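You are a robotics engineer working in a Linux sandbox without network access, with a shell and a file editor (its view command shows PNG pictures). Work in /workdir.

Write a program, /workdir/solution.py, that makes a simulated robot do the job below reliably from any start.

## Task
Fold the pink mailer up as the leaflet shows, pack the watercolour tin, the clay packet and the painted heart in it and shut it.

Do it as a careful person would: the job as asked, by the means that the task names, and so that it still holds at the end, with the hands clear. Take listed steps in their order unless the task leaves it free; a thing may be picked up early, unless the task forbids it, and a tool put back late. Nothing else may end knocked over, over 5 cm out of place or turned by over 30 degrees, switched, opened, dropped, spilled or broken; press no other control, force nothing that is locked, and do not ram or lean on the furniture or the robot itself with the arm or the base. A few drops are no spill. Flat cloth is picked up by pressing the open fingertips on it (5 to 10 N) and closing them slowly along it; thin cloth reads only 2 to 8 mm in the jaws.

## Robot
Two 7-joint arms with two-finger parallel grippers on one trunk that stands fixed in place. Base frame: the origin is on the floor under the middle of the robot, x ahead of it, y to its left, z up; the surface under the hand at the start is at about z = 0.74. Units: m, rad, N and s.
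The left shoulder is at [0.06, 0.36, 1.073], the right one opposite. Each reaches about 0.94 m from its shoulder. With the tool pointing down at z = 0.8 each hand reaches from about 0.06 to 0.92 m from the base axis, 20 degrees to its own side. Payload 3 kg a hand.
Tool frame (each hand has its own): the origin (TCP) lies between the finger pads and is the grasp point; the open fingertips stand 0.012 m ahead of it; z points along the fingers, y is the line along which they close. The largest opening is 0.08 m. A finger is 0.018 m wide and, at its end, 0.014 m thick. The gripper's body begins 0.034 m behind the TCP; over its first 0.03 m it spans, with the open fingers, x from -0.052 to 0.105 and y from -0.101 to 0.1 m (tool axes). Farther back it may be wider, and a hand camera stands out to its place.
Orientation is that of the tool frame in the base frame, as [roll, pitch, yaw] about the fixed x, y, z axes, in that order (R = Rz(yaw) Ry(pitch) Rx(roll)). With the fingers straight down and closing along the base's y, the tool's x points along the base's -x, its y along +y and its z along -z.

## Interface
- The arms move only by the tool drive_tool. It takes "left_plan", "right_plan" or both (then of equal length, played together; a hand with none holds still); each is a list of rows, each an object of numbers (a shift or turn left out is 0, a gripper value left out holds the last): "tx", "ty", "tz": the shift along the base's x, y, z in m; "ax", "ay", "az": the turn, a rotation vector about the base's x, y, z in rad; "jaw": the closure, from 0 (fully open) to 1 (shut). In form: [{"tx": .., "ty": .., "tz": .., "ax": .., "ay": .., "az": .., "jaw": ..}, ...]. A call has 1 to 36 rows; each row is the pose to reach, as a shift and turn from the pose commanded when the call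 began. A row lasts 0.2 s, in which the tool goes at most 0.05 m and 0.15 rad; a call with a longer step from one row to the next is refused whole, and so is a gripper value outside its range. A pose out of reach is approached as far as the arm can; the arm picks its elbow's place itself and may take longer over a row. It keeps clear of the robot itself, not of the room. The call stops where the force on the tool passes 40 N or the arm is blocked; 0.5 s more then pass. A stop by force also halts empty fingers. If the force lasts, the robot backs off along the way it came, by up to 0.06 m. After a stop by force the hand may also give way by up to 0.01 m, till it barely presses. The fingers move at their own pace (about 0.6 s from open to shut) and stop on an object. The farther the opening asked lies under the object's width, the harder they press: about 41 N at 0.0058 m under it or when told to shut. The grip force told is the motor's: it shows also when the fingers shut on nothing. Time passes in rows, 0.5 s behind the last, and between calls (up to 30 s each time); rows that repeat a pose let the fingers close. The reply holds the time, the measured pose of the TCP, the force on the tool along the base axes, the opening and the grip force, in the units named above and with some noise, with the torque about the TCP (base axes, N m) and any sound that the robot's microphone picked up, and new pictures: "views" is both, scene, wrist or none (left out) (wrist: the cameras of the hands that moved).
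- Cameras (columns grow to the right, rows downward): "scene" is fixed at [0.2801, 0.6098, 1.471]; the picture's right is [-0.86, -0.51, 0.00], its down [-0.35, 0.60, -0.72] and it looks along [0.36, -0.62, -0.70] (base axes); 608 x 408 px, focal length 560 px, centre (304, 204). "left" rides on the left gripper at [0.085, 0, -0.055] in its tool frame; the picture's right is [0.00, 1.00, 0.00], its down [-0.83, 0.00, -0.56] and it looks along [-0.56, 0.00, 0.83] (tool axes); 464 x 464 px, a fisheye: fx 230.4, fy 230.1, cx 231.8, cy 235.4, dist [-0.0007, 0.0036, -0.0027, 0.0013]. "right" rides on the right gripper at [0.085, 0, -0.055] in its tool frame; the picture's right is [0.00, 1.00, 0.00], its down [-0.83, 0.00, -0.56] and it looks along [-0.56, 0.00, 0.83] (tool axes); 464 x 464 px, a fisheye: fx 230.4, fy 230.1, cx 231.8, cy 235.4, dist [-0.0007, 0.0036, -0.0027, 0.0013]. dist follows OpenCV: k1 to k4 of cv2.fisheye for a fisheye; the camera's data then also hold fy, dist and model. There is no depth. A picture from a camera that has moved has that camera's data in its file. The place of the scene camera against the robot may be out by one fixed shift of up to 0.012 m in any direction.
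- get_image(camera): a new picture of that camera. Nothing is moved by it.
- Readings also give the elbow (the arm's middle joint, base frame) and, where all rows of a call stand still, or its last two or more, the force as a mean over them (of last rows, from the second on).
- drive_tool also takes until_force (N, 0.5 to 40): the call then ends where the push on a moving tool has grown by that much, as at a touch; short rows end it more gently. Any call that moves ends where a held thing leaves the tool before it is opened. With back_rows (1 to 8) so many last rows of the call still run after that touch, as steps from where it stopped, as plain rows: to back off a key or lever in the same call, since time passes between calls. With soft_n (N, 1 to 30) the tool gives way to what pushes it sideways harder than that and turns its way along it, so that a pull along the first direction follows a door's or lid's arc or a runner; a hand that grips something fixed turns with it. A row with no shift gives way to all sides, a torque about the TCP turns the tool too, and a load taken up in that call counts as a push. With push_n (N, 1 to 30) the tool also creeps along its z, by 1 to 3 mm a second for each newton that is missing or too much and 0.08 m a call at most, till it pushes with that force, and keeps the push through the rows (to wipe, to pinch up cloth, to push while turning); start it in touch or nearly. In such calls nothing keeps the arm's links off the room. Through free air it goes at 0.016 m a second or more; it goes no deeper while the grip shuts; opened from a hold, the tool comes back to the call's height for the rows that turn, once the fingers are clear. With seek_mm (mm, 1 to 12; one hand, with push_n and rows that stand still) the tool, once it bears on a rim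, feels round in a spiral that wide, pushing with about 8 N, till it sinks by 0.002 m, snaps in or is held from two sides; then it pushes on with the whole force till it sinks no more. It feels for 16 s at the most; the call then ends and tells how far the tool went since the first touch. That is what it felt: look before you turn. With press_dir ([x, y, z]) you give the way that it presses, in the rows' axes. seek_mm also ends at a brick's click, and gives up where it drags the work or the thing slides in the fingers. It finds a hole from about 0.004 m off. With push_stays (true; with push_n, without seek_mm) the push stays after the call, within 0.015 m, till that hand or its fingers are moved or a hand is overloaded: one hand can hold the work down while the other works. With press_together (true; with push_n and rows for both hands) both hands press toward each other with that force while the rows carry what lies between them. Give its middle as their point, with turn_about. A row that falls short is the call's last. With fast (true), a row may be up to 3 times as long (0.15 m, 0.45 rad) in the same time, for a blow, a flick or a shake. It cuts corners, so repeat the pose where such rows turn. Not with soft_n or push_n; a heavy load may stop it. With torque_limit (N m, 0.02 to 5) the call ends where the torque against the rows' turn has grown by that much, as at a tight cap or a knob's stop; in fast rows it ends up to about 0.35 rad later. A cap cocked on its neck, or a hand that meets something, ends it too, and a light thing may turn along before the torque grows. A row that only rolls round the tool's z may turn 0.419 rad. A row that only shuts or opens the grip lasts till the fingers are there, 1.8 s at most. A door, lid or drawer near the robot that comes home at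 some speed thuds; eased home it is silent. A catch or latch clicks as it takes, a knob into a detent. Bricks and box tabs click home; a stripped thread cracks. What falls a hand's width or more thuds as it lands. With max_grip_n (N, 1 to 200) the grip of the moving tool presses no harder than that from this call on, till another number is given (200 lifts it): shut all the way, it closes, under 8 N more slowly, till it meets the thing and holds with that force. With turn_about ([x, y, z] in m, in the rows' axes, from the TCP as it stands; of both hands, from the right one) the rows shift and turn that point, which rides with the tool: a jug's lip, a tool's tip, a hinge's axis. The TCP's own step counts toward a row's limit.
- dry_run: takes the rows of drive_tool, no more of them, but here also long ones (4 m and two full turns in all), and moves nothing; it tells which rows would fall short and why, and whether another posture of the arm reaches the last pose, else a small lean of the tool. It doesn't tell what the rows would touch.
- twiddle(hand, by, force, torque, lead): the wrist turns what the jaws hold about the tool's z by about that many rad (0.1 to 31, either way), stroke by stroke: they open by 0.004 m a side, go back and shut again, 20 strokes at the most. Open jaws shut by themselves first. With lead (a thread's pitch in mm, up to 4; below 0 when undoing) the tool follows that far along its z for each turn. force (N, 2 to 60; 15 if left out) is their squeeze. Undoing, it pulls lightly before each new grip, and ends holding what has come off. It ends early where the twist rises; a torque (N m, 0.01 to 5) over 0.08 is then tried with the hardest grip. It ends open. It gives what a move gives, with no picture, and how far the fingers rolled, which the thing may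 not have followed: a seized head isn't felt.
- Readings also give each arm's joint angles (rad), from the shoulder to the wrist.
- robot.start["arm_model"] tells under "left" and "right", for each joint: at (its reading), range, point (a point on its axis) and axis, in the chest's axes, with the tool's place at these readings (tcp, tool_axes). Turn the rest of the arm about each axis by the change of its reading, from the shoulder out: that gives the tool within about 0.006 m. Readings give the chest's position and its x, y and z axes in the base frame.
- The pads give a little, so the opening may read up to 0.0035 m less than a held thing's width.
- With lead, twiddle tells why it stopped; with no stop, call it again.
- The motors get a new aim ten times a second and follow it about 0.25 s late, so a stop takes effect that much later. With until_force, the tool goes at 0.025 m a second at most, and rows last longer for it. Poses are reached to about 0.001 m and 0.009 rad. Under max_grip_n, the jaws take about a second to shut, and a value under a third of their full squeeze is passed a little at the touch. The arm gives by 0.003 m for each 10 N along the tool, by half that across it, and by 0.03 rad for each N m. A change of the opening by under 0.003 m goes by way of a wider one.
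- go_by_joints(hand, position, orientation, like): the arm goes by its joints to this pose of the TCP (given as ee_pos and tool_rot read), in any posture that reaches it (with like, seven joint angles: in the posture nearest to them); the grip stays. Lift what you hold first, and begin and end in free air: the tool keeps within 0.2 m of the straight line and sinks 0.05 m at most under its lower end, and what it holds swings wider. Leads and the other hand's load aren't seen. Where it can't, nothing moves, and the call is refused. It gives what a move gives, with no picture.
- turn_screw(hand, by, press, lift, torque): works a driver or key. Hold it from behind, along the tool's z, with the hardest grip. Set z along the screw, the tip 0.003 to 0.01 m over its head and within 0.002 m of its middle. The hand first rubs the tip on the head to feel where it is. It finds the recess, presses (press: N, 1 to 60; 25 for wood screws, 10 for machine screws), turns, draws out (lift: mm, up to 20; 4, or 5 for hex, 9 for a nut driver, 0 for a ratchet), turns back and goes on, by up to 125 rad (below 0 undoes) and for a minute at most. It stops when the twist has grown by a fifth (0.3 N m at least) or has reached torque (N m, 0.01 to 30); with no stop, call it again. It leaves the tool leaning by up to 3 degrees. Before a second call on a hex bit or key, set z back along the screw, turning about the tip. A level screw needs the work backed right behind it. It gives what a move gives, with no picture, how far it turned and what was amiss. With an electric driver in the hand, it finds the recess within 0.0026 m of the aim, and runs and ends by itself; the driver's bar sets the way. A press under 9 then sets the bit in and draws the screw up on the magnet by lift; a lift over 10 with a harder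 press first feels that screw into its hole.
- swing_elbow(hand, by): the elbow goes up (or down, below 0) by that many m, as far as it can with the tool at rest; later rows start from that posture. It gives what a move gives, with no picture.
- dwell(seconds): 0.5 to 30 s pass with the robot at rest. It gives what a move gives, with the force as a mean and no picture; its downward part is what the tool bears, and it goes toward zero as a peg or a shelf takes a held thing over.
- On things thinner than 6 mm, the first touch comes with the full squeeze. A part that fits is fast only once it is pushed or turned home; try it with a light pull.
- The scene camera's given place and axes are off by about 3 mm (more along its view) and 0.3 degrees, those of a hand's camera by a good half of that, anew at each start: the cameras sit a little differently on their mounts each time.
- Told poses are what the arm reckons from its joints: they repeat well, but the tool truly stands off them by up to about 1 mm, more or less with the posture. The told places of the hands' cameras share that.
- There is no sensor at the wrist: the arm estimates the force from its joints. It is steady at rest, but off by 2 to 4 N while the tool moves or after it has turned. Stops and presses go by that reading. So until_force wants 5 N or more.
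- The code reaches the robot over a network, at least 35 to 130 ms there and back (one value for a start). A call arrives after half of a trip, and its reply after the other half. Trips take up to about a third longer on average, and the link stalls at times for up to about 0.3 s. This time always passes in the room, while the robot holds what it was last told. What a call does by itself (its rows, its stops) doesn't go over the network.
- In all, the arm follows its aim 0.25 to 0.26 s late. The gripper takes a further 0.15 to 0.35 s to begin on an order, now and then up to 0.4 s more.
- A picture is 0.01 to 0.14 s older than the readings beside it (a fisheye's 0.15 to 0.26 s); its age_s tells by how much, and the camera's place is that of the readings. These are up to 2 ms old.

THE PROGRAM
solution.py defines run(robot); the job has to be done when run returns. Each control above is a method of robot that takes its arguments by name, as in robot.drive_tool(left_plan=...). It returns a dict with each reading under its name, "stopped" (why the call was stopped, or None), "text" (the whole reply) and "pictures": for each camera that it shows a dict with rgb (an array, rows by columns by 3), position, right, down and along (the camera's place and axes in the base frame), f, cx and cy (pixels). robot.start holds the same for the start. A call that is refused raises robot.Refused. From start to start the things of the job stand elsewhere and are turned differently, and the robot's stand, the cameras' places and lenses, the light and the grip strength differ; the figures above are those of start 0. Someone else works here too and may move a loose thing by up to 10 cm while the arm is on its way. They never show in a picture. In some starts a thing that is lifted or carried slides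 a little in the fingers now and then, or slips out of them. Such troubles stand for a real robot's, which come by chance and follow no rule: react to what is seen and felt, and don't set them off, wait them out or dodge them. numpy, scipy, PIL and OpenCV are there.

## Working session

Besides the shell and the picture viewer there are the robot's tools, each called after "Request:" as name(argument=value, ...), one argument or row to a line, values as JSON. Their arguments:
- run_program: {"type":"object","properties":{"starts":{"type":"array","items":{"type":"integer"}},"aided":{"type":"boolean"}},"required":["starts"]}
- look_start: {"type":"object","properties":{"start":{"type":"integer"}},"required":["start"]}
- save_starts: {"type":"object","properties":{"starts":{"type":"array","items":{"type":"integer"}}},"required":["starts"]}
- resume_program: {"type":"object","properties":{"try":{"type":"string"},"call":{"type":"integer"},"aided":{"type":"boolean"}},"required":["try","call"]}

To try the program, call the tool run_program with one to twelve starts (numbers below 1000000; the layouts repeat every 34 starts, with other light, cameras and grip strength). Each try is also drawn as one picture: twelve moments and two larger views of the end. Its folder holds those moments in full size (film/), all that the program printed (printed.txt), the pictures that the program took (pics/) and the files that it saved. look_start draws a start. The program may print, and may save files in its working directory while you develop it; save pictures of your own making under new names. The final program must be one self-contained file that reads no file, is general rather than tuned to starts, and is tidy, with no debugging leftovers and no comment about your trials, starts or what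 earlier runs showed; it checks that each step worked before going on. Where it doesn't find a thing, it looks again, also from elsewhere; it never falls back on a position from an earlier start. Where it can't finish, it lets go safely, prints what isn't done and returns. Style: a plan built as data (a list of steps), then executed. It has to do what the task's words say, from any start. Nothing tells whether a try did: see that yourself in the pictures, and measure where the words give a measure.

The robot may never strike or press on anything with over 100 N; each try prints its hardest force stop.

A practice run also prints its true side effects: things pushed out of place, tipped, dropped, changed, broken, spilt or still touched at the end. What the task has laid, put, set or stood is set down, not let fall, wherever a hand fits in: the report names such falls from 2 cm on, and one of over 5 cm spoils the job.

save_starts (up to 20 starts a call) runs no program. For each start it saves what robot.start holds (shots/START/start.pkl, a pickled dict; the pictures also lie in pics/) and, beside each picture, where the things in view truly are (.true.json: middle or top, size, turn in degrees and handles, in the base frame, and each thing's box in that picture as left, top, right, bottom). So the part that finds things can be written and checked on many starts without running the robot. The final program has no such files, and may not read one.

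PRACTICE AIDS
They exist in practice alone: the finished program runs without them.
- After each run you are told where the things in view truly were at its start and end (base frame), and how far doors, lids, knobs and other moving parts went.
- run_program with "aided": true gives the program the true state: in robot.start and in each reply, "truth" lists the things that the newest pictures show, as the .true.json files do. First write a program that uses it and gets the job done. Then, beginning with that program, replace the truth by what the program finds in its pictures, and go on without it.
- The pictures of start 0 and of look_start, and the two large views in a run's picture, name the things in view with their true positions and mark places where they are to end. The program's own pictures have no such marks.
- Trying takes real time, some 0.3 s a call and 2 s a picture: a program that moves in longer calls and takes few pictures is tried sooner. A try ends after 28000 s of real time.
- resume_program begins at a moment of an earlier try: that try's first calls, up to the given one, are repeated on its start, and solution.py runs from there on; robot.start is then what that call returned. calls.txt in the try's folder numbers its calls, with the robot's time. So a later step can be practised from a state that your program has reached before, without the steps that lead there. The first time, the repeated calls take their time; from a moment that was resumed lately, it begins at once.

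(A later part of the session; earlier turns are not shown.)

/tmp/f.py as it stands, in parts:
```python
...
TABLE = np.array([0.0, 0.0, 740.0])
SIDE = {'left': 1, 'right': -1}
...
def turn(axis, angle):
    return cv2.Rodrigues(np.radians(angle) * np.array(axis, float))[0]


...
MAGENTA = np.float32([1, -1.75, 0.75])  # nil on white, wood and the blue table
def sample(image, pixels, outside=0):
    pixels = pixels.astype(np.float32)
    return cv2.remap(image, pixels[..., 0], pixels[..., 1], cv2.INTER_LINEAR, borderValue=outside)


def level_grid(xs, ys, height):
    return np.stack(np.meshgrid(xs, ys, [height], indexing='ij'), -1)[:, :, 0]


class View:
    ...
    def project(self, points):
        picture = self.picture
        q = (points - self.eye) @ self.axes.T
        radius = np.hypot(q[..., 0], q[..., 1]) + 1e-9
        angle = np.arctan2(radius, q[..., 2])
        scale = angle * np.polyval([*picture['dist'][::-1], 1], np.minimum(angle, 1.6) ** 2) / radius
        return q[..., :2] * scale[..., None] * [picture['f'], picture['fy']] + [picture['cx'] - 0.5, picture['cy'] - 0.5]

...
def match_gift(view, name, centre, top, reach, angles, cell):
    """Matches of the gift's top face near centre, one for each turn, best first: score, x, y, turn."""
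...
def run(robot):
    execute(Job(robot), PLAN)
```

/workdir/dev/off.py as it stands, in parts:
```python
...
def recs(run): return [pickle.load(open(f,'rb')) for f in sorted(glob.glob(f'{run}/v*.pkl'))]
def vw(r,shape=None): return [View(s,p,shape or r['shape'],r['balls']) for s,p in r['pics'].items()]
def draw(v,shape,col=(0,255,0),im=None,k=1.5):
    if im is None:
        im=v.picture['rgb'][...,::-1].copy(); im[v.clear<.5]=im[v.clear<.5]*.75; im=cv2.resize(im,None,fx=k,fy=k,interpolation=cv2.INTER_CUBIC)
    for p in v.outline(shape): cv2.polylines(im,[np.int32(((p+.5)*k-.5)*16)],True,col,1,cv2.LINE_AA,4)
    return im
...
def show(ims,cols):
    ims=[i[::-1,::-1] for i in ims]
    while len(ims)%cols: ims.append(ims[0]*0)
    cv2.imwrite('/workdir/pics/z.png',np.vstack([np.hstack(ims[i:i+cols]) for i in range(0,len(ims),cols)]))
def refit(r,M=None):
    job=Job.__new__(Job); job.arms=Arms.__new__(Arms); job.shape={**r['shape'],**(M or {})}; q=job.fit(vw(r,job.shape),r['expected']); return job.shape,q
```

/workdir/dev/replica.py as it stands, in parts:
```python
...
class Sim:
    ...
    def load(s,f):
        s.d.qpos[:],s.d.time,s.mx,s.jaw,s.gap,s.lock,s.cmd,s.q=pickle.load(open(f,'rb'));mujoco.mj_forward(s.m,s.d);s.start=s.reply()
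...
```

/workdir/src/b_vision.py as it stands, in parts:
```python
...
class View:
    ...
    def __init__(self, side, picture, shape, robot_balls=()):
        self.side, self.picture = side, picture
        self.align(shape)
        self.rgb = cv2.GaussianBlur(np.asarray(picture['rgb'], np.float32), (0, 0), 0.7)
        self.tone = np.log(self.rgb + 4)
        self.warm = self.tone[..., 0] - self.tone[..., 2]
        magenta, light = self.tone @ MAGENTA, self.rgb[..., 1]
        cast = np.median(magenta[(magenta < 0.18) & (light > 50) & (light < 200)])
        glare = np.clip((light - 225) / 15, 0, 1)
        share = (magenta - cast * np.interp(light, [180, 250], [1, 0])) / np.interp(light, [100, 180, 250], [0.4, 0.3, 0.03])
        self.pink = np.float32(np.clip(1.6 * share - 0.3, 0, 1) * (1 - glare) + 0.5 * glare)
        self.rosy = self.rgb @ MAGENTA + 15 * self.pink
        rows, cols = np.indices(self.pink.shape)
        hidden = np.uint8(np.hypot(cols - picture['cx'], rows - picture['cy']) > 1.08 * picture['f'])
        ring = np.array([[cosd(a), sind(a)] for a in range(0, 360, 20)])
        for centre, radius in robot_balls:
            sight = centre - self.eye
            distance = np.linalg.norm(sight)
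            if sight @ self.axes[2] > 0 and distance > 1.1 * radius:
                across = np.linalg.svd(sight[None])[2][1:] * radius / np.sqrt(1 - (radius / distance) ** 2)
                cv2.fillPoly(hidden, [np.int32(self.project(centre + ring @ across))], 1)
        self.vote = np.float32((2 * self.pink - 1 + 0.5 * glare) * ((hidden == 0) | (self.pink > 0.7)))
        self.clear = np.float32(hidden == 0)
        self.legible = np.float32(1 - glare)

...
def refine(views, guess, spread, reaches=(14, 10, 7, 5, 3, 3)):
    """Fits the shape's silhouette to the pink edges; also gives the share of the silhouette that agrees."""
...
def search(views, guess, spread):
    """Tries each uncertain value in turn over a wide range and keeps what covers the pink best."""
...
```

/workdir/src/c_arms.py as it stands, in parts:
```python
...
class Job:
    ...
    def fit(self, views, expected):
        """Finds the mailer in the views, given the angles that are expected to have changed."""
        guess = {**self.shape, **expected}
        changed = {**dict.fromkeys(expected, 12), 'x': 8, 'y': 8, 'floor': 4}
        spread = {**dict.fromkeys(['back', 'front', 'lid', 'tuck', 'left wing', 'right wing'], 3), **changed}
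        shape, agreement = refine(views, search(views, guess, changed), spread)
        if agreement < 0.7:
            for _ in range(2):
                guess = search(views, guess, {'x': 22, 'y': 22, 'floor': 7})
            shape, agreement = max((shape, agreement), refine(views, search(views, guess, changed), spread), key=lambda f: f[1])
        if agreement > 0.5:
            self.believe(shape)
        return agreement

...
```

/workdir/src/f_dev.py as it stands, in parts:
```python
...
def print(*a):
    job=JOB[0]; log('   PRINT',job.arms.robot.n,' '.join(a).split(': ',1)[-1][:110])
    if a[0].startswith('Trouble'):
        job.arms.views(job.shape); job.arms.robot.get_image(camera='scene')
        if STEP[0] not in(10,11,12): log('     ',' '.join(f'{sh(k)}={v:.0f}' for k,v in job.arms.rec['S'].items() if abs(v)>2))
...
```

Request:
resume_program(
  try="051_start107",
  call=150,
  aided=true,
)

```text
start 107: the program ran to its end; ended at 317 s after 10 calls; force stops 0; side effects: gift box flap is still touched; gift box right side is still touched; gift box right inner is still touched; gift box right roll is still touched; picture: runs/054_start107/film.png
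truly, at the start (base frame, m): pink mailer middle [0.608, 0.107, 0.741], turned -88.0 degrees; watercolour tin middle [0.735, -0.303, 0.754], turned -81.0 degrees; pink mailer inside top [0.612, 0.107, 0.743], turned -88.0 degrees; clay packet middle [0.65, -0.31, 0.754], turned -90.0 degrees; painted heart middle [0.565, -0.317, 0.754], turned -75.0 degrees; pink mailer left outer wall middle [0.605, 0.227, 0.741], turned to -0.0 degrees (shut 90.0, open 0.0); pink mailer left back ear middle [0.689, 0.218, 0.741], turned to 0.0 degrees (shut 90.0, open 0.0); pink mailer back wall middle [0.694, 0.109, 0.741], turned to -0.0 degrees (shut 90.0, open 0.0); pink mailer left wall top middle [0.604, 0.262, 0.741], turned to 0.0 degrees (shut 90.0, open 0.0); pink mailer left front ear middle [0.521, 0.213, 0.741], turned to -0.0 degrees (shut 90.0, open 0.0); pink mailer front wall middle [0.523, 0.104, 0.741], turned to 0.0 degrees (shut 90.0, open 0.0); pink mailer left inner wall middle [0.603, 0.296, 0.741], turned to 0.0 degrees (shut 90.0, open 0.0); gift board middle [0.65, -0.31, 0.743], turned -85.0 degrees; pink mailer left lid wing middle [0.775, 0.212, 0.741], turned to 0.0 degrees (shut 90.0, open 0.0); pink mailer lid middle [0.778, 0.112, 0.741], turned to -0.0 degrees (shut 90.0, open 0.0); pink mailer right back ear middle [0.696, 0.001, 0.741], turned to 0.0 degrees (shut 90.0, open 0.0)
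truly, at the end (base frame, m): pink mailer middle [0.57, 0.115, 0.742], turned -90.0 degrees; watercolour tin middle [0.735, -0.303, 0.754], turned -81.0 degrees; pink mailer inside top [0.574, 0.115, 0.743], turned -90.0 degrees; clay packet middle [0.65, -0.31, 0.754], turned -90.0 degrees; pink mailer right inner wall middle [0.57, 0.034, 0.776], turned to 111.7 degrees (shut 90.0, open 0.0); pink mailer right outer wall middle [0.57, 0.026, 0.773], turned to 89.9 degrees (shut 90.0, open 0.0); pink mailer right front ear middle [0.537, 0.03, 0.774], turned to 89.5 degrees (shut 90.0, open 0.0); pink mailer right wall top middle [0.57, 0.029, 0.806], turned to 65.5 degrees (shut 90.0, open 0.0); pink mailer right back ear middle [0.599, 0.029, 0.771], turned to 89.5 degrees (shut 90.0, open 0.0); pink mailer tuck flap middle [0.615, 0.114, 0.937], turned to 1.3 degrees (shut 90.0, open 0.0); pink mailer front wall middle [0.513, 0.115, 0.773], turned to 84.8 degrees (shut 90.0, open 0.0); pink mailer right lid wing middle [0.62, 0.014, 0.857], turned to -0.2 degrees (shut 90.0, open 0.0); pink mailer back wall middle [0.623, 0.114, 0.773], turned to 91.1 degrees (shut 90.0, open 0.0); pink mailer left lid wing middle [0.62, 0.214, 0.857], turned to 0.1 degrees (shut 90.0, open 0.0); pink mailer lid middle [0.62, 0.114, 0.857], turned to 2.0 degrees (shut 90.0, open 0.0); pink mailer left front ear middle [0.536, 0.206, 0.774], turned to 75.0 degrees (shut 90.0, open 0.0)
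truly, parts that move: pink mailer left outer wall turns from 90 (shut) to 0 (open) degrees: -0 at the start, -0 to -0 on the way, -0 at the end; pink mailer left back ear turns from 90 (shut) to 0 (open) degrees: 0 at the start, 0 to 0 on the way, 0 at the end; pink mailer back wall turns from 90 (shut) to 0 (open) degrees: -0 at the start, -0 to 91.1 on the way, 91.1 at the end; pink mailer left wall top turns from 90 (shut) to 0 (open) degrees: 0 at the start, 0 to 0 on the way, 0 at the end; pink mailer left front ear turns from 90 (shut) to 0 (open) degrees: -0 at the start, -0 to 75.1 on the way, 75 at the end; pink mailer front wall turns from 90 (shut) to 0 (open) degrees: 0 at the start, 0 to 85 on the way, 84.8 at the end; pink mailer left inner wall turns from 90 (shut) to 0 (open) degrees: 0 at the start, 0 to 0 on the way, 0 at the end; pink mailer left lid wing turns from 90 (shut) to 0 (open) degrees: 0 at the start, 0 to 0.1 on the way, 0.1 at the end
```

```bash
cd /workdir; cat runs/054*/log.txt
```

```text
start clicks 0 gap 9.0 5.1 [ 0.4  0.6 -0.6] [ -8.1 -84.4  26.9] {'RO': 90.4, 'RI': 119.1, 'RT': 60.5}
9.8 clicks 0 gap 11.2 4.3 [0.3 0.3 1.8] [ -7.8 -85.2  27.2] {'RI': 122.3, 'RO': 90.4, 'RT': 53.4}
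20 clicks 0 gap 11.0 3.8 [-0.9 -1.6  8. ] [ -7.2 -85.1  23.5] {'RI': 120.8, 'RO': 90.4, 'RT': 56.0}
17 clicks 0 gap 10.7 3.0 [-1.  -1.8 13.4] [ -7.1 -85.1  23.3] {'RI': 119.8, 'RO': 90.4, 'RT': 57.2}
14 clicks 0 gap 11.2 4.7 [-4.3 -3.7 19.2] [ -6.9 -84.9  22.7] {'RI': 111.7, 'RO': 89.9, 'RT': 65.5}
```

```bash
cd /workdir; sed -n 155,160p runs/051_start107/calls.txt | cut -c1-300; sed -n '/^8 fold/,$p' runs/051_start127/log.txt | cut -c1-200 | head -24;  awk '$1>=158&&$1<=172' runs/051_start127/q.txt | sed 's/ Q .*//'
```

```text
155 317.3 s drive_tool
156 319.2 s drive_tool
157 321.8 s drive_tool
158 323.2 s drive_tool
159 324.3 s dwell
160 324.4 s get_image
8 fold and lock the left wall call=157 t=324.6
   PRINT 182 the tabs did not click home
      LFE=92 LBE=74 RFE=90 RT=88 RI=92 front=88 RO=90 RBE=90 back=91 x=571 y=236
   fit q=0.85 1s x=571.1(-0.4) y=234.5(-0.5) floor=0.3(-0.3) front=88 back=89 LFE=75/76 LBE=73/74 LO=4/-0 LT=-5/0 LI=-3/0
   !! 210 lock_side 870 ['heard: click, click']
   fit q=0.65 4s x=570.9(-0.6) y=234.6(-0.4) floor=0.2(-0.4) front=87 back=100 LFE=90/89 LBE=91/89 LO=86/90 LT=86/90 LI=89/90
9 bring the box within reach of both hands call=219 t=455.9
   fit q=0.67 1s x=571.9(-0.6) y=137.9(-0.6) floor=0.3(+0.3) 
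10 pack the watercolour tin call=226 t=475.8
   tin=0.96 e1
   held 0.93 -0
   box tin:5..47 @2,24,11
   fit q=0.67 1s x=572.1(-0.4) y=138.4(-0.1) floor=0.2(+0.2) 
11 pack the clay packet call=251 t=509.9
   clay=0.87 e2
   MOVED 264 clay packet [-77.  75.  36.]
   held 0.73 -1
   box tin:28..71 clay:-10..27 @4,7,11
   fit q=0.65 1s x=572.0(-0.5) y=138.4(-0.1) floor=0.1(+0.1) 
12 pack the painted heart call=277 t=545.0
   heart=0.99 e1
   MOVED 290 painted heart [-1. 81. 34.]
   held 0.91 -4
   box tin:27..70 clay:-11..26 heart:-49..-11 @-6,-32,11
158 raise_side:830 t=328.8 [567.5 468.9 140.5] F[1 0 1] g0.0 | [505.7 172.9 122.1] F[ 1  0 -2] g35.9
159 raise_side:831 t=332.1 [559.7 480.7  72.3] F[4 1 1] g0.0 | [511.1 174.3  57.4] F[ 1  0 -3] g35.9
160 raise_side:832 t=333.9 [559.6 480.6  72.1] F[4 1 1] g0.0 | [510.8 173.3  57. ] F[ 0  1 -3] g2.7
161 raise_side:834 t=337.1 [559.9 480.8  22.4] F[ 4  3 -2] g0.0 | [512.7 166.4  63. ] F[0 1 2] g2.7
162 raise_side:836 t=338.3 [560.2 453.7  22.5] F[4 5 0] g0.0 | [513.1 165.1  62.8] F[-1 -1 -2] g2.7
163 raise_side:837 t=339.7 [560.5 456.7  23.2] F[5 9 0] g0.0 | [515.7 170.8  62.3] F[  0 -10  10] g2.7
164 raise_side:838 t=342.5 [560.1 365.9 108.8] F[3 1 0] g0.0 | [514.3 173.8  62.1] F[ 2 -1  7] g2.7
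165 raise_side:839 t=347.1 [560.2 467.2  67.7] F[1 0 2] g0.0 | [514.1 174.2  62.1] F[ 0 -2  8] g2.7
166 raise_side:840 t=350.3 [560.5 366.7  71.6] F[ 2 -1  1] g74.5 | [514.1 174.3  62.1] F[1 1 6] g2.7
167 raise_side:842 t=352.6 [560.6 324.4  76.4] F[2 0 2] g58.5 | [514.  174.7  62.1] F[1 2 8] g2.7
168 raise_side:843 t=354.1 [561.  312.8  67.1] F[1 0 0] g62.6 | [514.  174.7  62.1] F[2 2 8] g2.7
169 lock_side:861 t=356.5 [561.3 310.9  46.5] F[1 1 1] g31.5 | [514.1 174.7  62.1] F[3 2 8] g2.7
170 lock_side:863 t=357.7 [561.5 313.6  38.1] F[2 1 1] g22.6 | [514.1 174.7  62.1] F[4 2 8] g2.7
171 lock_side:865 t=358.9 [561.4 318.   39.2] F[ 2  0 -2] g12.8 | [514.  174.7  62.1] F[3 1 8] g2.7
172 lock_side:867 t=360.6 [561.3 319.5  39.1] F[0 2 2] g2.6 | [514.3 174.6  62.1] F[3 1 5] g2.7
```

```bash
cd /workdir; sed -n '/^13 fold/,$p' runs/051_start127/log.txt | cut -c1-200 | head -24; python - <<'P'
exec(open('dev/off.py').read())
R=recs('runs/051_start127')
for r in R:
    if 150<r['n']<230: print(r['n'],r['fn'],{k:round(float(v)) for k,v in r['S'].items() if k in('back','lid','tuck','left wing','right wing')},{k:round(float(v)) for k,v in r['shape'].items() if k in('back','lid','tuck','left wing','right wing')})
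r=[r for r in R if r['n']==219][0]; nx=[r for r in R if r['n']>219][0]
s,q=refit(r); print(q,{k:round(float(v)) for k,v in s.items() if k in('back','lid','tuck','left wing','right wing')})
show([draw(v,s) for v in vw(r,s)],2)
P
```

```text
13 fold the tuck flap call=302 t=577.7
   PRINT 304 the fingers missed the wing
      LT=89 LBE=89 LO=90 LI=90 LFE=89 back=85 front=87 RT=87 RI=92 floor=-5 x=568 y=117
   fit q=0.59 1s x=567.9(-0.6) y=116.7(-0.3) floor=-4.4(+0.2) tuck=8/1
   PRINT 317 the fingers missed the wing
      LT=89 LBE=89 LO=90 LI=90 LFE=89 back=85 front=87 floor=-9 x=562 y=96
   fit q=0.58 1s x=563.0(+0.8) y=95.3(-0.9) floor=-8.5(+0.1) lid=5/1 tuck=16/1
   PRINT 331 the fingers missed the wing
      LW=-4 tuck=-14 LT=89 LBE=89 LO=90 lid=2 LI=90 LFE=89 back=85 front=87 x=557 y=89
   fit q=0.73 0s x=558.9(+0.4) y=88.1(-0.4) floor=-1.5(-0.3) tuck=35
   fit q=0.88 0s x=556.5(-0.5) y=89.8(-0.2) floor=-1.0(-0.4) tuck=79
14 fold the left wing call=352 t=657.5
   fit q=0.94 0s x=544.6(-0.9) y=89.9(+0.4) floor=-0.6(+0.0) LW=83/79
15 fold the right wing call=362 t=687.0
   fit q=0.97 1s x=537.6(-0.9) y=88.7(-0.8) floor=-0.6(-0.0) RW=81/77
16 lower the wings into the box call=372 t=716.5
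   fit q=0.97 1s x=538.7(-0.8) y=87.5(-0.5) floor=-1.4(-0.2) back=91 lid=37 LW=92/87 RW=92/87
17 tuck the lid in call=382 t=740.6
   fit q=0.98 1s x=536.4(-0.6) y=87.4(-0.6) floor=-1.5(-0.3) lid=86/91 tuck=90/88
   PRINT 393 The mailer is folded, packed and shut.
END 781.6
157 look {'right wing': 0, 'left wing': 0} {'back': 74, 'lid': 2, 'tuck': -2, 'left wing': 0, 'right wing': 0}
185 print {'back': 91} {'back': 91, 'lid': 3, 'tuck': 0, 'left wing': 0, 'right wing': 0}
194 look {'left wing': 0, 'right wing': 0, 'tuck': 1} {'back': 91, 'lid': 3, 'tuck': 0, 'left wing': 0, 'right wing': 0}
219 look {'left wing': 0, 'right wing': 0} {'back': 89, 'lid': 4, 'tuck': -1, 'left wing': 1, 'right wing': 1}
226 look {'right wing': 0, 'left wing': 0} {'back': 100, 'lid': 4, 'tuck': -1, 'left wing': 1, 'right wing': 2}
229 seek_gift {'left wing': 0, 'right wing': 0, 'tuck': 1} {'back': 99, 'lid': 3, 'tuck': 0, 'left wing': 2, 'right wing': 0}
0.6479481641468683 {'back': 100, 'lid': 4, 'tuck': -1, 'left wing': 1, 'right wing': 2}
```

View /workdir/pics/z.png

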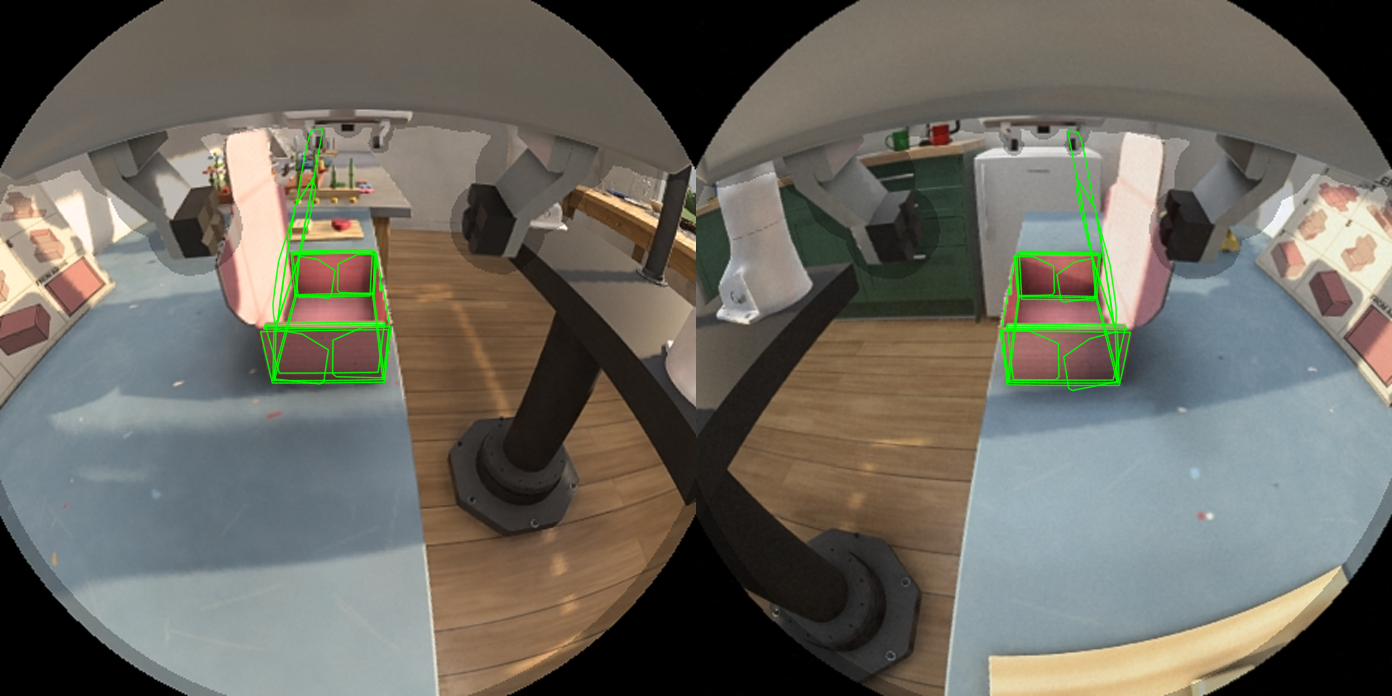

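```bash
cd /workdir; python - <<'P'
exec(open('dev/off.py').read())
R=recs('runs/051_start127')
r=[r for r in R if r['n']==219][0]
V=vw(r); ims=[]
for v,(cx,cy) in zip(V,((250,200),(1140-696,200))):
    for dy in(-50,-20,20,60,100):
        c=463-int(cx/1.5); rr=463-int((cy+dy)/1.5); print(v.side,v.rgb[rr,c],round(float((v.tone@MAGENTA)[rr,c]),3),v.pink[rr,c],v.vote[rr,c])
    m=v.tone@MAGENTA; l=v.rgb[...,1]; print('cast',np.median(m[(m<.18)&(l>50)&(l<200)]), np.percentile(v.rgb.reshape(-1,3),99.9,axis=0))
    ims.append(cv2.cvtColor(np.uint8(np.clip((v.vote+1)*100,0,255)),cv2.COLOR_GRAY2BGR))
show(ims,2)
P
```

```text
left [254.  227.3 205.4] 0.034 0.24074854 -0.44116226
left [254.8 227.7 206.3] 0.038 0.29808816 -0.3141315
left [255.  224.3 202.4] 0.051 0.35434127 -0.29131746
left [254.7 223.4 201.4] 0.053 0.3668848 -0.2662304
left [254.9 226.4 204.5] 0.041 0.29582238 -0.3611781
cast -0.0061483383 [255.  247.7 240.2]
right [236.4 224.  212.4] 0.014 0.0 -1.0
right [237.  225.9 215. ] 0.011 0.030066427 -0.9098007
right [236.9 221.4 211.7] 0.034 0.21248725 -0.5750255
right [236.3 223.1 212.6] 0.021 0.07681811 -0.8463638
right [169.5 118.  121.7] 0.375 1.0 1.0
cast -0.027290225 [240.9 240.4 242.6]
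```

View /workdir/pics/z.png

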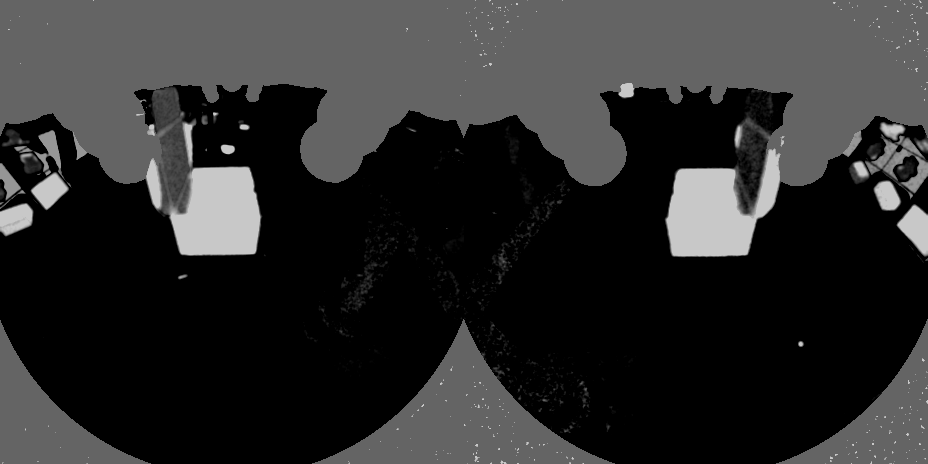

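```bash
cd /workdir; ls -t dev | head -30; nproc; cat > dev/ef.py <<'P'
exec(open('/workdir/dev/off.py').read())
from multiprocessing import Pool
cv2.setNumThreads(1)
def one(run):
    out=[]
    for r in recs(run):
        if 'expected' in r and r['S'].get('tipped',0)<50:
            s,q=refit(r); S=r['S']
            out.append((run[-12:],r['n'],r['step'],q,{k:s[k]-S[k] for k in S if k in('x','y','floor','back','lid','tuck','front','left wing','right wing')},s))
    return out
if __name__=='__main__':
    runs=[d for p in('042','043','051') for d in sorted(glob.glob(f'/workdir/runs/{p}_*'))]
    A=sum(Pool(4).map(one,runs),[]); pickle.dump(A,open(f'/tmp/ef_{sys.argv[1]}.pkl','wb'))
    q=np.array([a[3] for a in A]); print(len(A),'q pct',np.percentile(q,[1,5,25,50])*100)
    for k in('x','y','floor','back','lid','tuck','front','left wing'):
        e=np.abs([a[4][k] for a in A if k in a[4] and a[3]>.5]); print(k,len(e),np.percentile(e,[50,90,99,100]))
    for a in sorted(A,key=lambda a:a[3])[:22]: print(a[:3],round(a[3],2),'back',round(a[5]['back']),{k:round(float(v)) for k,v in a[4].items() if abs(v)>2.5})
P
time OMP_NUM_THREADS=1 python dev/ef.py old
```

```text
pre_lock.py
kin2.py
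S.py
t.py
g5.py
g4.py
replica.py
sd.py
o1.py
off.py
o2.py
q2.py
L.sh
q1.py
g3.py
g2.py
g1.py
tv.py
chroma.py
st6.py
st5.py
t2.py
lib1.py
st4.py
st3.py
t.out
st2.py
clr.py
l.sh
qq.py
2
629 q pct [68.3 81.8 89.9 93.9]
x 599 [0.7 1.6 2.1 2.5]
y 599 [0.6 1.3 2.  2.3]
floor 599 [0.2 0.4 0.6 0.8]
back 43 [0.3 1.2 2.  2.4]
lid 32 [4.1 5.7 6.8 7. ]
tuck 42 [ 0.7  2.8 11.7 15.2]
front 35 [1.5 2.3 4.2 4.3]
left wing 548 [1.  4.5 7.2 9.1]
('051_start127', 329, 13) 0.58 back 93 {'right wing': -4, 'left wing': -3, 'tuck': 15, 'lid': 4}
('051_start127', 315, 13) 0.59 back 98 {'right wing': -4, 'tuck': 7}
('051_start127', 219, 8) 0.65 back 100 {}
('051_start127', 277, 11) 0.65 back 99 {}
('051_start127', 302, 12) 0.66 back 99 {}
('051_start127', 251, 10) 0.67 back 99 {}
('051_start127', 226, 9) 0.67 back 99 {}
('042_start109', 81, 4) 0.71 back 77 {'right wing': -5}
('051_start127', 342, 13) 0.73 back 87 {'left wing': 3, 'right wing': -4}
('042_start109', 105, 5) 0.75 back 73 {'right wing': -7}
('043_start121', 189, 9) 0.77 back 81 {'right wing': -13}
('042_start109', 129, 6) 0.79 back 73 {'right wing': -6, 'left wing': -3}
('042_start116', 131, 4) 0.79 back 77 {'right wing': -6}
('043_start126', 23, 1) 0.8 back 1 {}
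('043_start121', 157, 7) 0.8 back 92 {'right wing': -10}
('043_start120', 106, 5) 0.8 back 74 {}
('042_start114', 23, 1) 0.8 back 1 {}
('042_start109', 157, 7) 0.81 back 90 {'right wing': -3}
('051_start134', 83, 4) 0.81 back 77 {}
('043_start120', 67, 3) 0.81 back 28 {}
('042_start111', 53, 2) 0.81 back 24 {}
('043_start121', 53, 2) 0.81 back 25 {}
real	3m57.276s
user	5m27.572s
sys	0m11.694s
```

```bash
cd /workdir; cp -r src /tmp/src_051; python - <<'P'
import re
p='src/b_vision.py'; s=open(p).read()
old=s[s.index("        glare = np.clip((light - 225)"):s.index("        self.rosy =")]
new='''        share = (magenta - cast * np.interp(light, [180, 250], [1, 0])) / np.interp(light, [100, 180, 250], [0.4, 0.3, 0.03])
        white = np.clip((light - 225) / 15, 0, 1)
        ceiling = max(225, np.percentile(self.rgb[..., 0], 99.9))
        red_clipped = np.clip((self.rgb[..., 0] - ceiling + 14) / 6, 0, 1) * np.clip((self.rgb[..., 2] - 170) / 20, 0, 1)
        glare = np.maximum(white, red_clipped * (share < 0.5))
        self.pink = np.float32(np.clip(1.6 * share - 0.3, 0, 1) * (1 - glare) + 0.5 * glare)
'''
s=s.replace(old,new); open(p,'w').write(s)
P
python - <<'P'
exec(open('/workdir/dev/off.py').read())
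ims=[]
for run,n in(('051_start127',219),('042_start109',81),('043_start121',189)):
    r=pickle.load(open(f'/workdir/runs/{run}/v{n:03d}.pkl','rb'))
    s,q=refit(r); print(q,{k:round(float(v)) for k,v in s.items() if k in('back','lid','tuck','left wing','right wing')})
    for v in vw(r,s):
        ims+=[draw(v,s,k=1),cv2.cvtColor(np.uint8(np.clip((v.vote+1)*100,0,255)),cv2.COLOR_GRAY2BGR)]
show([i[140:420,60:404] for i in ims],4)
P
```

```text
0.9817767653758542 {'back': 83, 'lid': 5, 'tuck': -1, 'left wing': 1, 'right wing': 0}
0.7300215982721382 {'back': 77, 'lid': 1, 'tuck': 0, 'left wing': -1, 'right wing': -4}
0.9359267734553776 {'back': 82, 'lid': 4, 'tuck': 1, 'left wing': 0, 'right wing': -5}
```

View /workdir/pics/z.png

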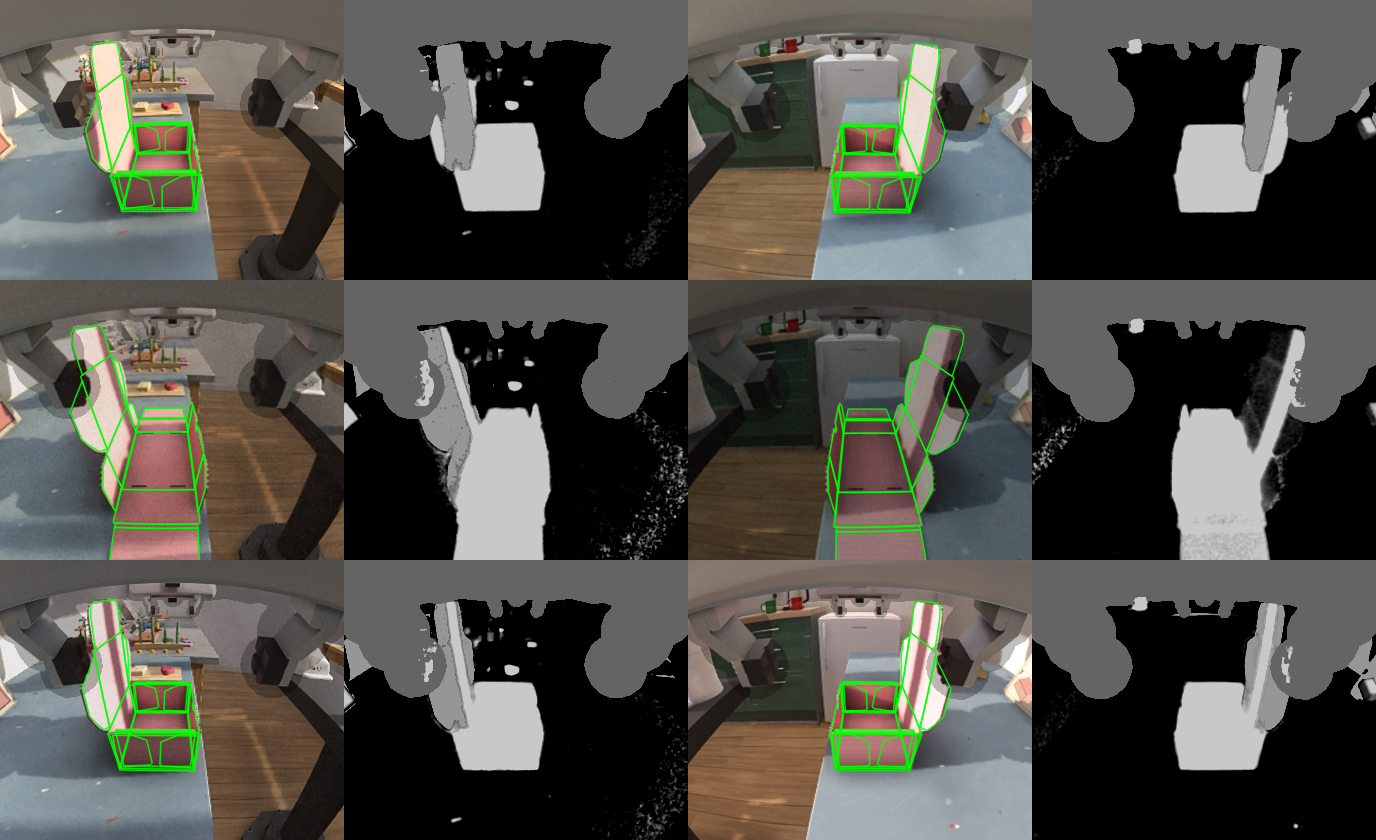

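```bash
cd /workdir; python - <<'P'
exec(open('/workdir/dev/off.py').read())
runs=[d for p in('042','051') for d in sorted(glob.glob(f'/workdir/runs/{p}_*'))]
for run in runs:
    R=recs(run); o=[]
    for side in SIDE:
        c=np.array([np.percentile(cv2.GaussianBlur(r['pics'][side]['rgb'],(0,0),.7)[...,0],99.9) for r in R if side in r['pics']])
        o.append(np.percentile(c,[0,25,50,75,100]).astype(int))
        if run.endswith('109') and side=='right': print(c.astype(int))
    print(run[-3:],*o)
P
```

```text
101 [255 255 255 255 255] [255 255 255 255 255]
102 [255 255 255 255 255] [228 249 255 255 255]
103 [217 237 241 250 255] [242 254 255 255 255]
106 [240 255 255 255 255] [239 255 255 255 255]
[157 147 164 158 167 158 150 148 152 156 165 153 146 161 165 153 165 158 147 156 179 156 142 168 156 155 155 164 148 162 155 161 166 150 164 161 164 147 147 166]
109 [239 254 255 255 255] [142 151 156 164 179]
110 [234 241 246 254 255] [231 244 250 254 255]
111 [209 238 245 249 255] [205 216 225 230 255]
112 [254 255 255 255 255] [244 255 255 255 255]
113 [241 249 254 255 255] [232 249 255 255 255]
114 [241 255 255 255 255] [224 237 245 254 255]
115 [246 255 255 255 255] [231 247 255 255 255]
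116 [236 254 255 255 255] [245 255 255 255 255]
107 [242 255 255 255 255] [230 250 255 255 255]
123 [238 255 255 255 255] [235 248 255 255 255]
124 [239 255 255 255 255] [236 255 255 255 255]
127 [234 251 255 255 255] [216 237 244 250 255]
128 [243 255 255 255 255] [223 234 244 254 255]
129 [253 255 255 255 255] [255 255 255 255 255]
130 [246 255 255 255 255] [242 254 255 255 255]
131 [254 255 255 255 255] [231 248 252 255 255]
132 [234 245 254 255 255] [254 255 255 255 255]
133 [251 255 255 255 255] [255 255 255 255 255]
134 [221 243 247 254 255] [226 234 244 252 255]
135 [229 244 250 254 255] [225 248 252 255 255]
```

```bash
cd /workdir; python - <<'P'
p='src/b_vision.py'; s=open(p).read()
old=s[s.index("        white = np.clip((light - 225)"):s.index("        self.pink = np")]
new='''        red, _, blue = self.rgb.transpose(2, 0, 1) / np.percentile(self.rgb[..., 0], 99.9)
        bleached = np.clip((red - 0.945) / 0.025, 0, 1) * np.clip((blue - 0.68) / 0.08, 0, 1) * (share < 0.5)
        glare = np.maximum(np.clip((light - 225) / 15, 0, 1), bleached)
'''
s=s.replace(old,new); open(p,'w').write(s)
p='src/c_arms.py'; s=open(p).read()
old=s[s.index("        shape, agreement = refine(views, search(views, guess, changed), spread)"):s.index("        if agreement > 0.5:")]
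new='''        shape, agreement = refine(views, search(views, guess, changed), spread)
        if agreement < 0.75:
            moved = guess
            for _ in range(2):
                moved = search(views, moved, {'x': 22, 'y': 22, 'floor': 7})
            others = [guess, search(views, guess, {**changed, 'back': 4}), search(views, moved, changed)]
            shape, agreement = max([(shape, agreement)] + [refine(views, other, spread) for other in others], key=lambda f: f[1])
'''
s=s.replace(old,new); open(p,'w').write(s)
P
time OMP_NUM_THREADS=1 python dev/ef.py new
```

```text
629 q pct [82.  87.5 92.3 95. ]
x 599 [0.7 1.6 2.1 2.5]
y 599 [0.7 1.3 2.1 2.3]
floor 599 [0.2 0.4 0.6 0.8]
back 43 [0.3 1.2 2.  2.4]
lid 32 [4.  5.7 6.8 7. ]
tuck 42 [0.7 1.9 4.9 6.6]
front 35 [1.4 2.3 3.2 3.6]
left wing 548 [0.9 4.3 6.9 7.8]
('051_start127', 342, 13) 0.76 back 86 {'right wing': -5}
('043_start126', 23, 1) 0.8 back 1 {}
('042_start114', 23, 1) 0.8 back 1 {}
('042_start115', 23, 1) 0.81 back 0 {}
('051_start132', 23, 1) 0.81 back 1 {'x': 3}
('043_start120', 67, 3) 0.82 back 28 {}
('043_start120', 106, 5) 0.82 back 74 {}
('043_start121', 23, 1) 0.82 back 1 {}
('043_start125', 23, 1) 0.82 back 0 {}
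('051_start129', 24, 1) 0.83 back 0 {}
('043_start118', 24, 1) 0.83 back 0 {}
('043_start124', 190, 7) 0.83 back 76 {}
('042_start106', 67, 3) 0.83 back 24 {}
('043_start124', 229, 7) 0.83 back 76 {}
('051_start107', 81, 4) 0.84 back 78 {}
('043_start120', 53, 2) 0.84 back 27 {}
('042_start102', 24, 1) 0.85 back 0 {}
('042_start110', 24, 1) 0.85 back 1 {}
('042_start101', 67, 3) 0.86 back 27 {}
('042_start109', 81, 4) 0.86 back 78 {'right wing': -3}
('043_start112', 23, 1) 0.86 back 0 {}
('051_start129', 68, 3) 0.86 back 24 {}
real	4m4.786s
user	5m39.212s
sys	0m12.302s
```

```bash
cd /workdir; sed -n '/^11 pack/,$p' runs/051_start129/log.txt | cut -c1-200 | head -12; cat dev/g5.py; python - <<'P'
exec(open('/workdir/dev/off.py').read())
R=[r for r in recs('/workdir/runs/051_start129') if r['step']==11 and r['fn']=='seek_gift'][:1]+[r for r in recs('/workdir/runs/043_start125') if r['step']==11 and r['fn']=='seek_gift'][:1]
ims=[cv2.resize(r['pics']['right']['rgb'][110:342,116:348,::-1],None,fx=3,fy=3,interpolation=cv2.INTER_CUBIC) for r in R]
show(ims,2)
P
```

```text
11 pack the clay packet call=217 t=424.4
   clay=0.47 e43
   clay=0.48 e30
   clay=0.55 e44
   clay=0.54 e2
   clay=0.39 e33
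   clay=0.48 e40
   clay=0.49 e44
   PRINT 238 the clay is not to be found
   fit q=0.95 1s x=502.1(+0.1) y=195.0(+1.0) floor=0.7(+0.1) 
   clay=0.48 e43
   clay=0.47 e40
from off import *
from multiprocessing import Pool
def one(a):
    f,name=a; r=pickle.load(open(f,'rb')); t=[t for n,t in r['T'].items() if name in n.split()]
    if r['fn'] not in('seek_gift','pick_up','grasp') or not t: return
    v,=vw(r); c=(v.eye+v.axes[2]*v.eye[2]/-v.axes[2][2])[:2]*.5+v.eye[:2]*.5
    p=np.array(t[0]['centre'])*1000-TABLE; close=r['fn']!='seek_gift'
    if np.linalg.norm(p[:2]-c)>(50 if close else 110): return
    rough=match_gift(v,name,c,22,130,range(-180,180,8),1.5)
    fine=lambda L:[match_gift(v,name,(x,y),22,4,np.arange(-6,7,1.5)+a,0.5)[0] for _,x,y,a in L]
    d=lambda m:np.linalg.norm(np.array(m[1:3])-p[:2])
    good=[m for m in fine(rough[:5]) if d(m)<7]; bad=[m for m in fine([m for m in rough if d(m)>14][:4]) if d(m)>7]
    return (round(max(good)[0],2) if good else 0, round(max(bad)[0],2) if bad else 0, f.split('start')[1][:-4])
if __name__=='__main__':
    for name in sys.argv[1].split(','):
        R=[x for x in Pool(2).map(one,[(f,name) for g in sys.argv[2:] for f in sorted(glob.glob(f'/workdir/runs/{g}/v*.pkl'))]) if x]
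        print(name,len(R),'lowest true',sorted(R)[:6],'highest false',sorted(R,key=lambda r:-r[1])[:4])
```

View /workdir/pics/z.png

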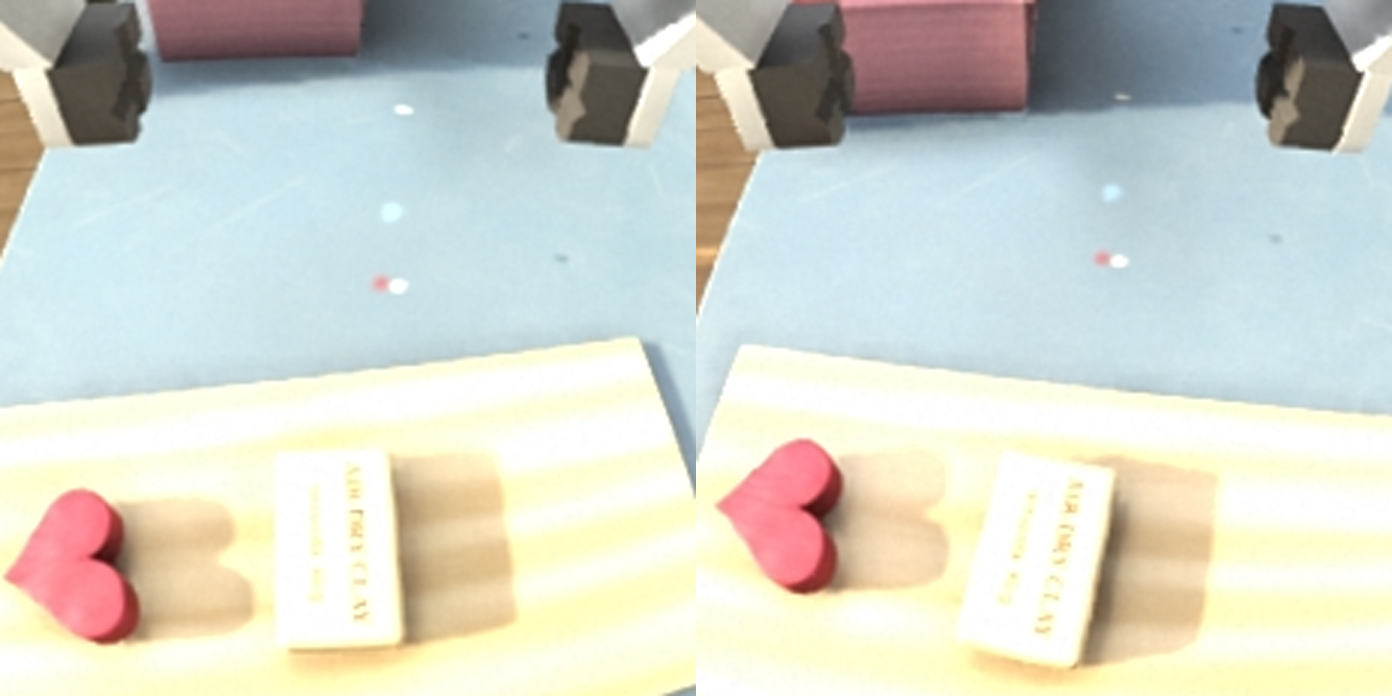

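```bash
cd /workdir; cat > dev/g6.py <<'P'
exec(open('/workdir/dev/off.py').read())
import os
def dataset():
    if os.path.exists('/tmp/clay.pkl'): return pickle.load(open('/tmp/clay.pkl','rb'))
    D=[]
    for run in [d for p in('041','042','043','051') for d in sorted(glob.glob(f'/workdir/runs/{p}_*'))]:
        k=0
        for r in recs(run):
            t=r['T'].get('clay packet')
            if r['fn'] not in('seek_gift','pick_up','grasp') or not t or t['tilt']>3: continue
            v,=vw(r); c=(v.eye+v.axes[2]*v.eye[2]/-v.axes[2][2])[:2]*.5+v.eye[:2]*.5
            p=np.array(t['centre'])*1000-TABLE; close=r['fn']!='seek_gift'
            if np.linalg.norm(p[:2]-c)>(50 if close else 110) or k>5: continue
            k+=1; D.append((run[-3:]+'/'+str(r['n']),r,c,p,t,close))
    pickle.dump(D,open('/tmp/clay.pkl','wb')); return D
if __name__=='__main__':
    D=dataset(); print(len(D),D[0][4].keys()); out=[]
    for tag,r,c,p,t,close in D:
        v,=vw(r); a=t['turn']+90 if 'turn' in t else t['yaw']+90
        sc,x,y,a=max(match_gift(v,'clay',p[:2],22,4,a+np.arange(-3,4,1.5)+k,0.5)[0] for k in(0,180))
        g=level_grid(np.arange(-28,28,.5),np.arange(-40,40,.5),22)@turn(Z,a).T+[x,y,0]
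        out.append((sc,tag,sample(v.rgb,v.project(g))))
    out.sort(key=lambda o:o[0]); print([(round(o[0],2),o[1]) for o in out[:16]])
    ims=[np.uint8(o[2][...,::-1]) for o in out[:16]+out[30::len(out)//9][:8]]
    ims+=[cv2.cvtColor(cv2.normalize(i[...,0],None,0,255,cv2.NORM_MINMAX),cv2.COLOR_GRAY2BGR) for i in ims]
    show(ims,8)
P
python dev/g6.py
```

```text
102 dict_keys(['name', 'centre', 'size', 'yaw', 'tilt', 'foot_top_z'])
[(0.07, '129/223'), (0.1, '129/195'), (0.23, '129/238'), (0.26, '129/235'), (0.26, '129/220'), (0.27, '125/220'), (0.54, '129/229'), (0.6, '101/227'), (0.64, '113/186'), (0.68, '101/208'), (0.69, '125/196'), (0.71, '101/185'), (0.73, '113/210'), (0.73, '125/223'), (0.77, '134/212'), (0.78, '101/186')]
```

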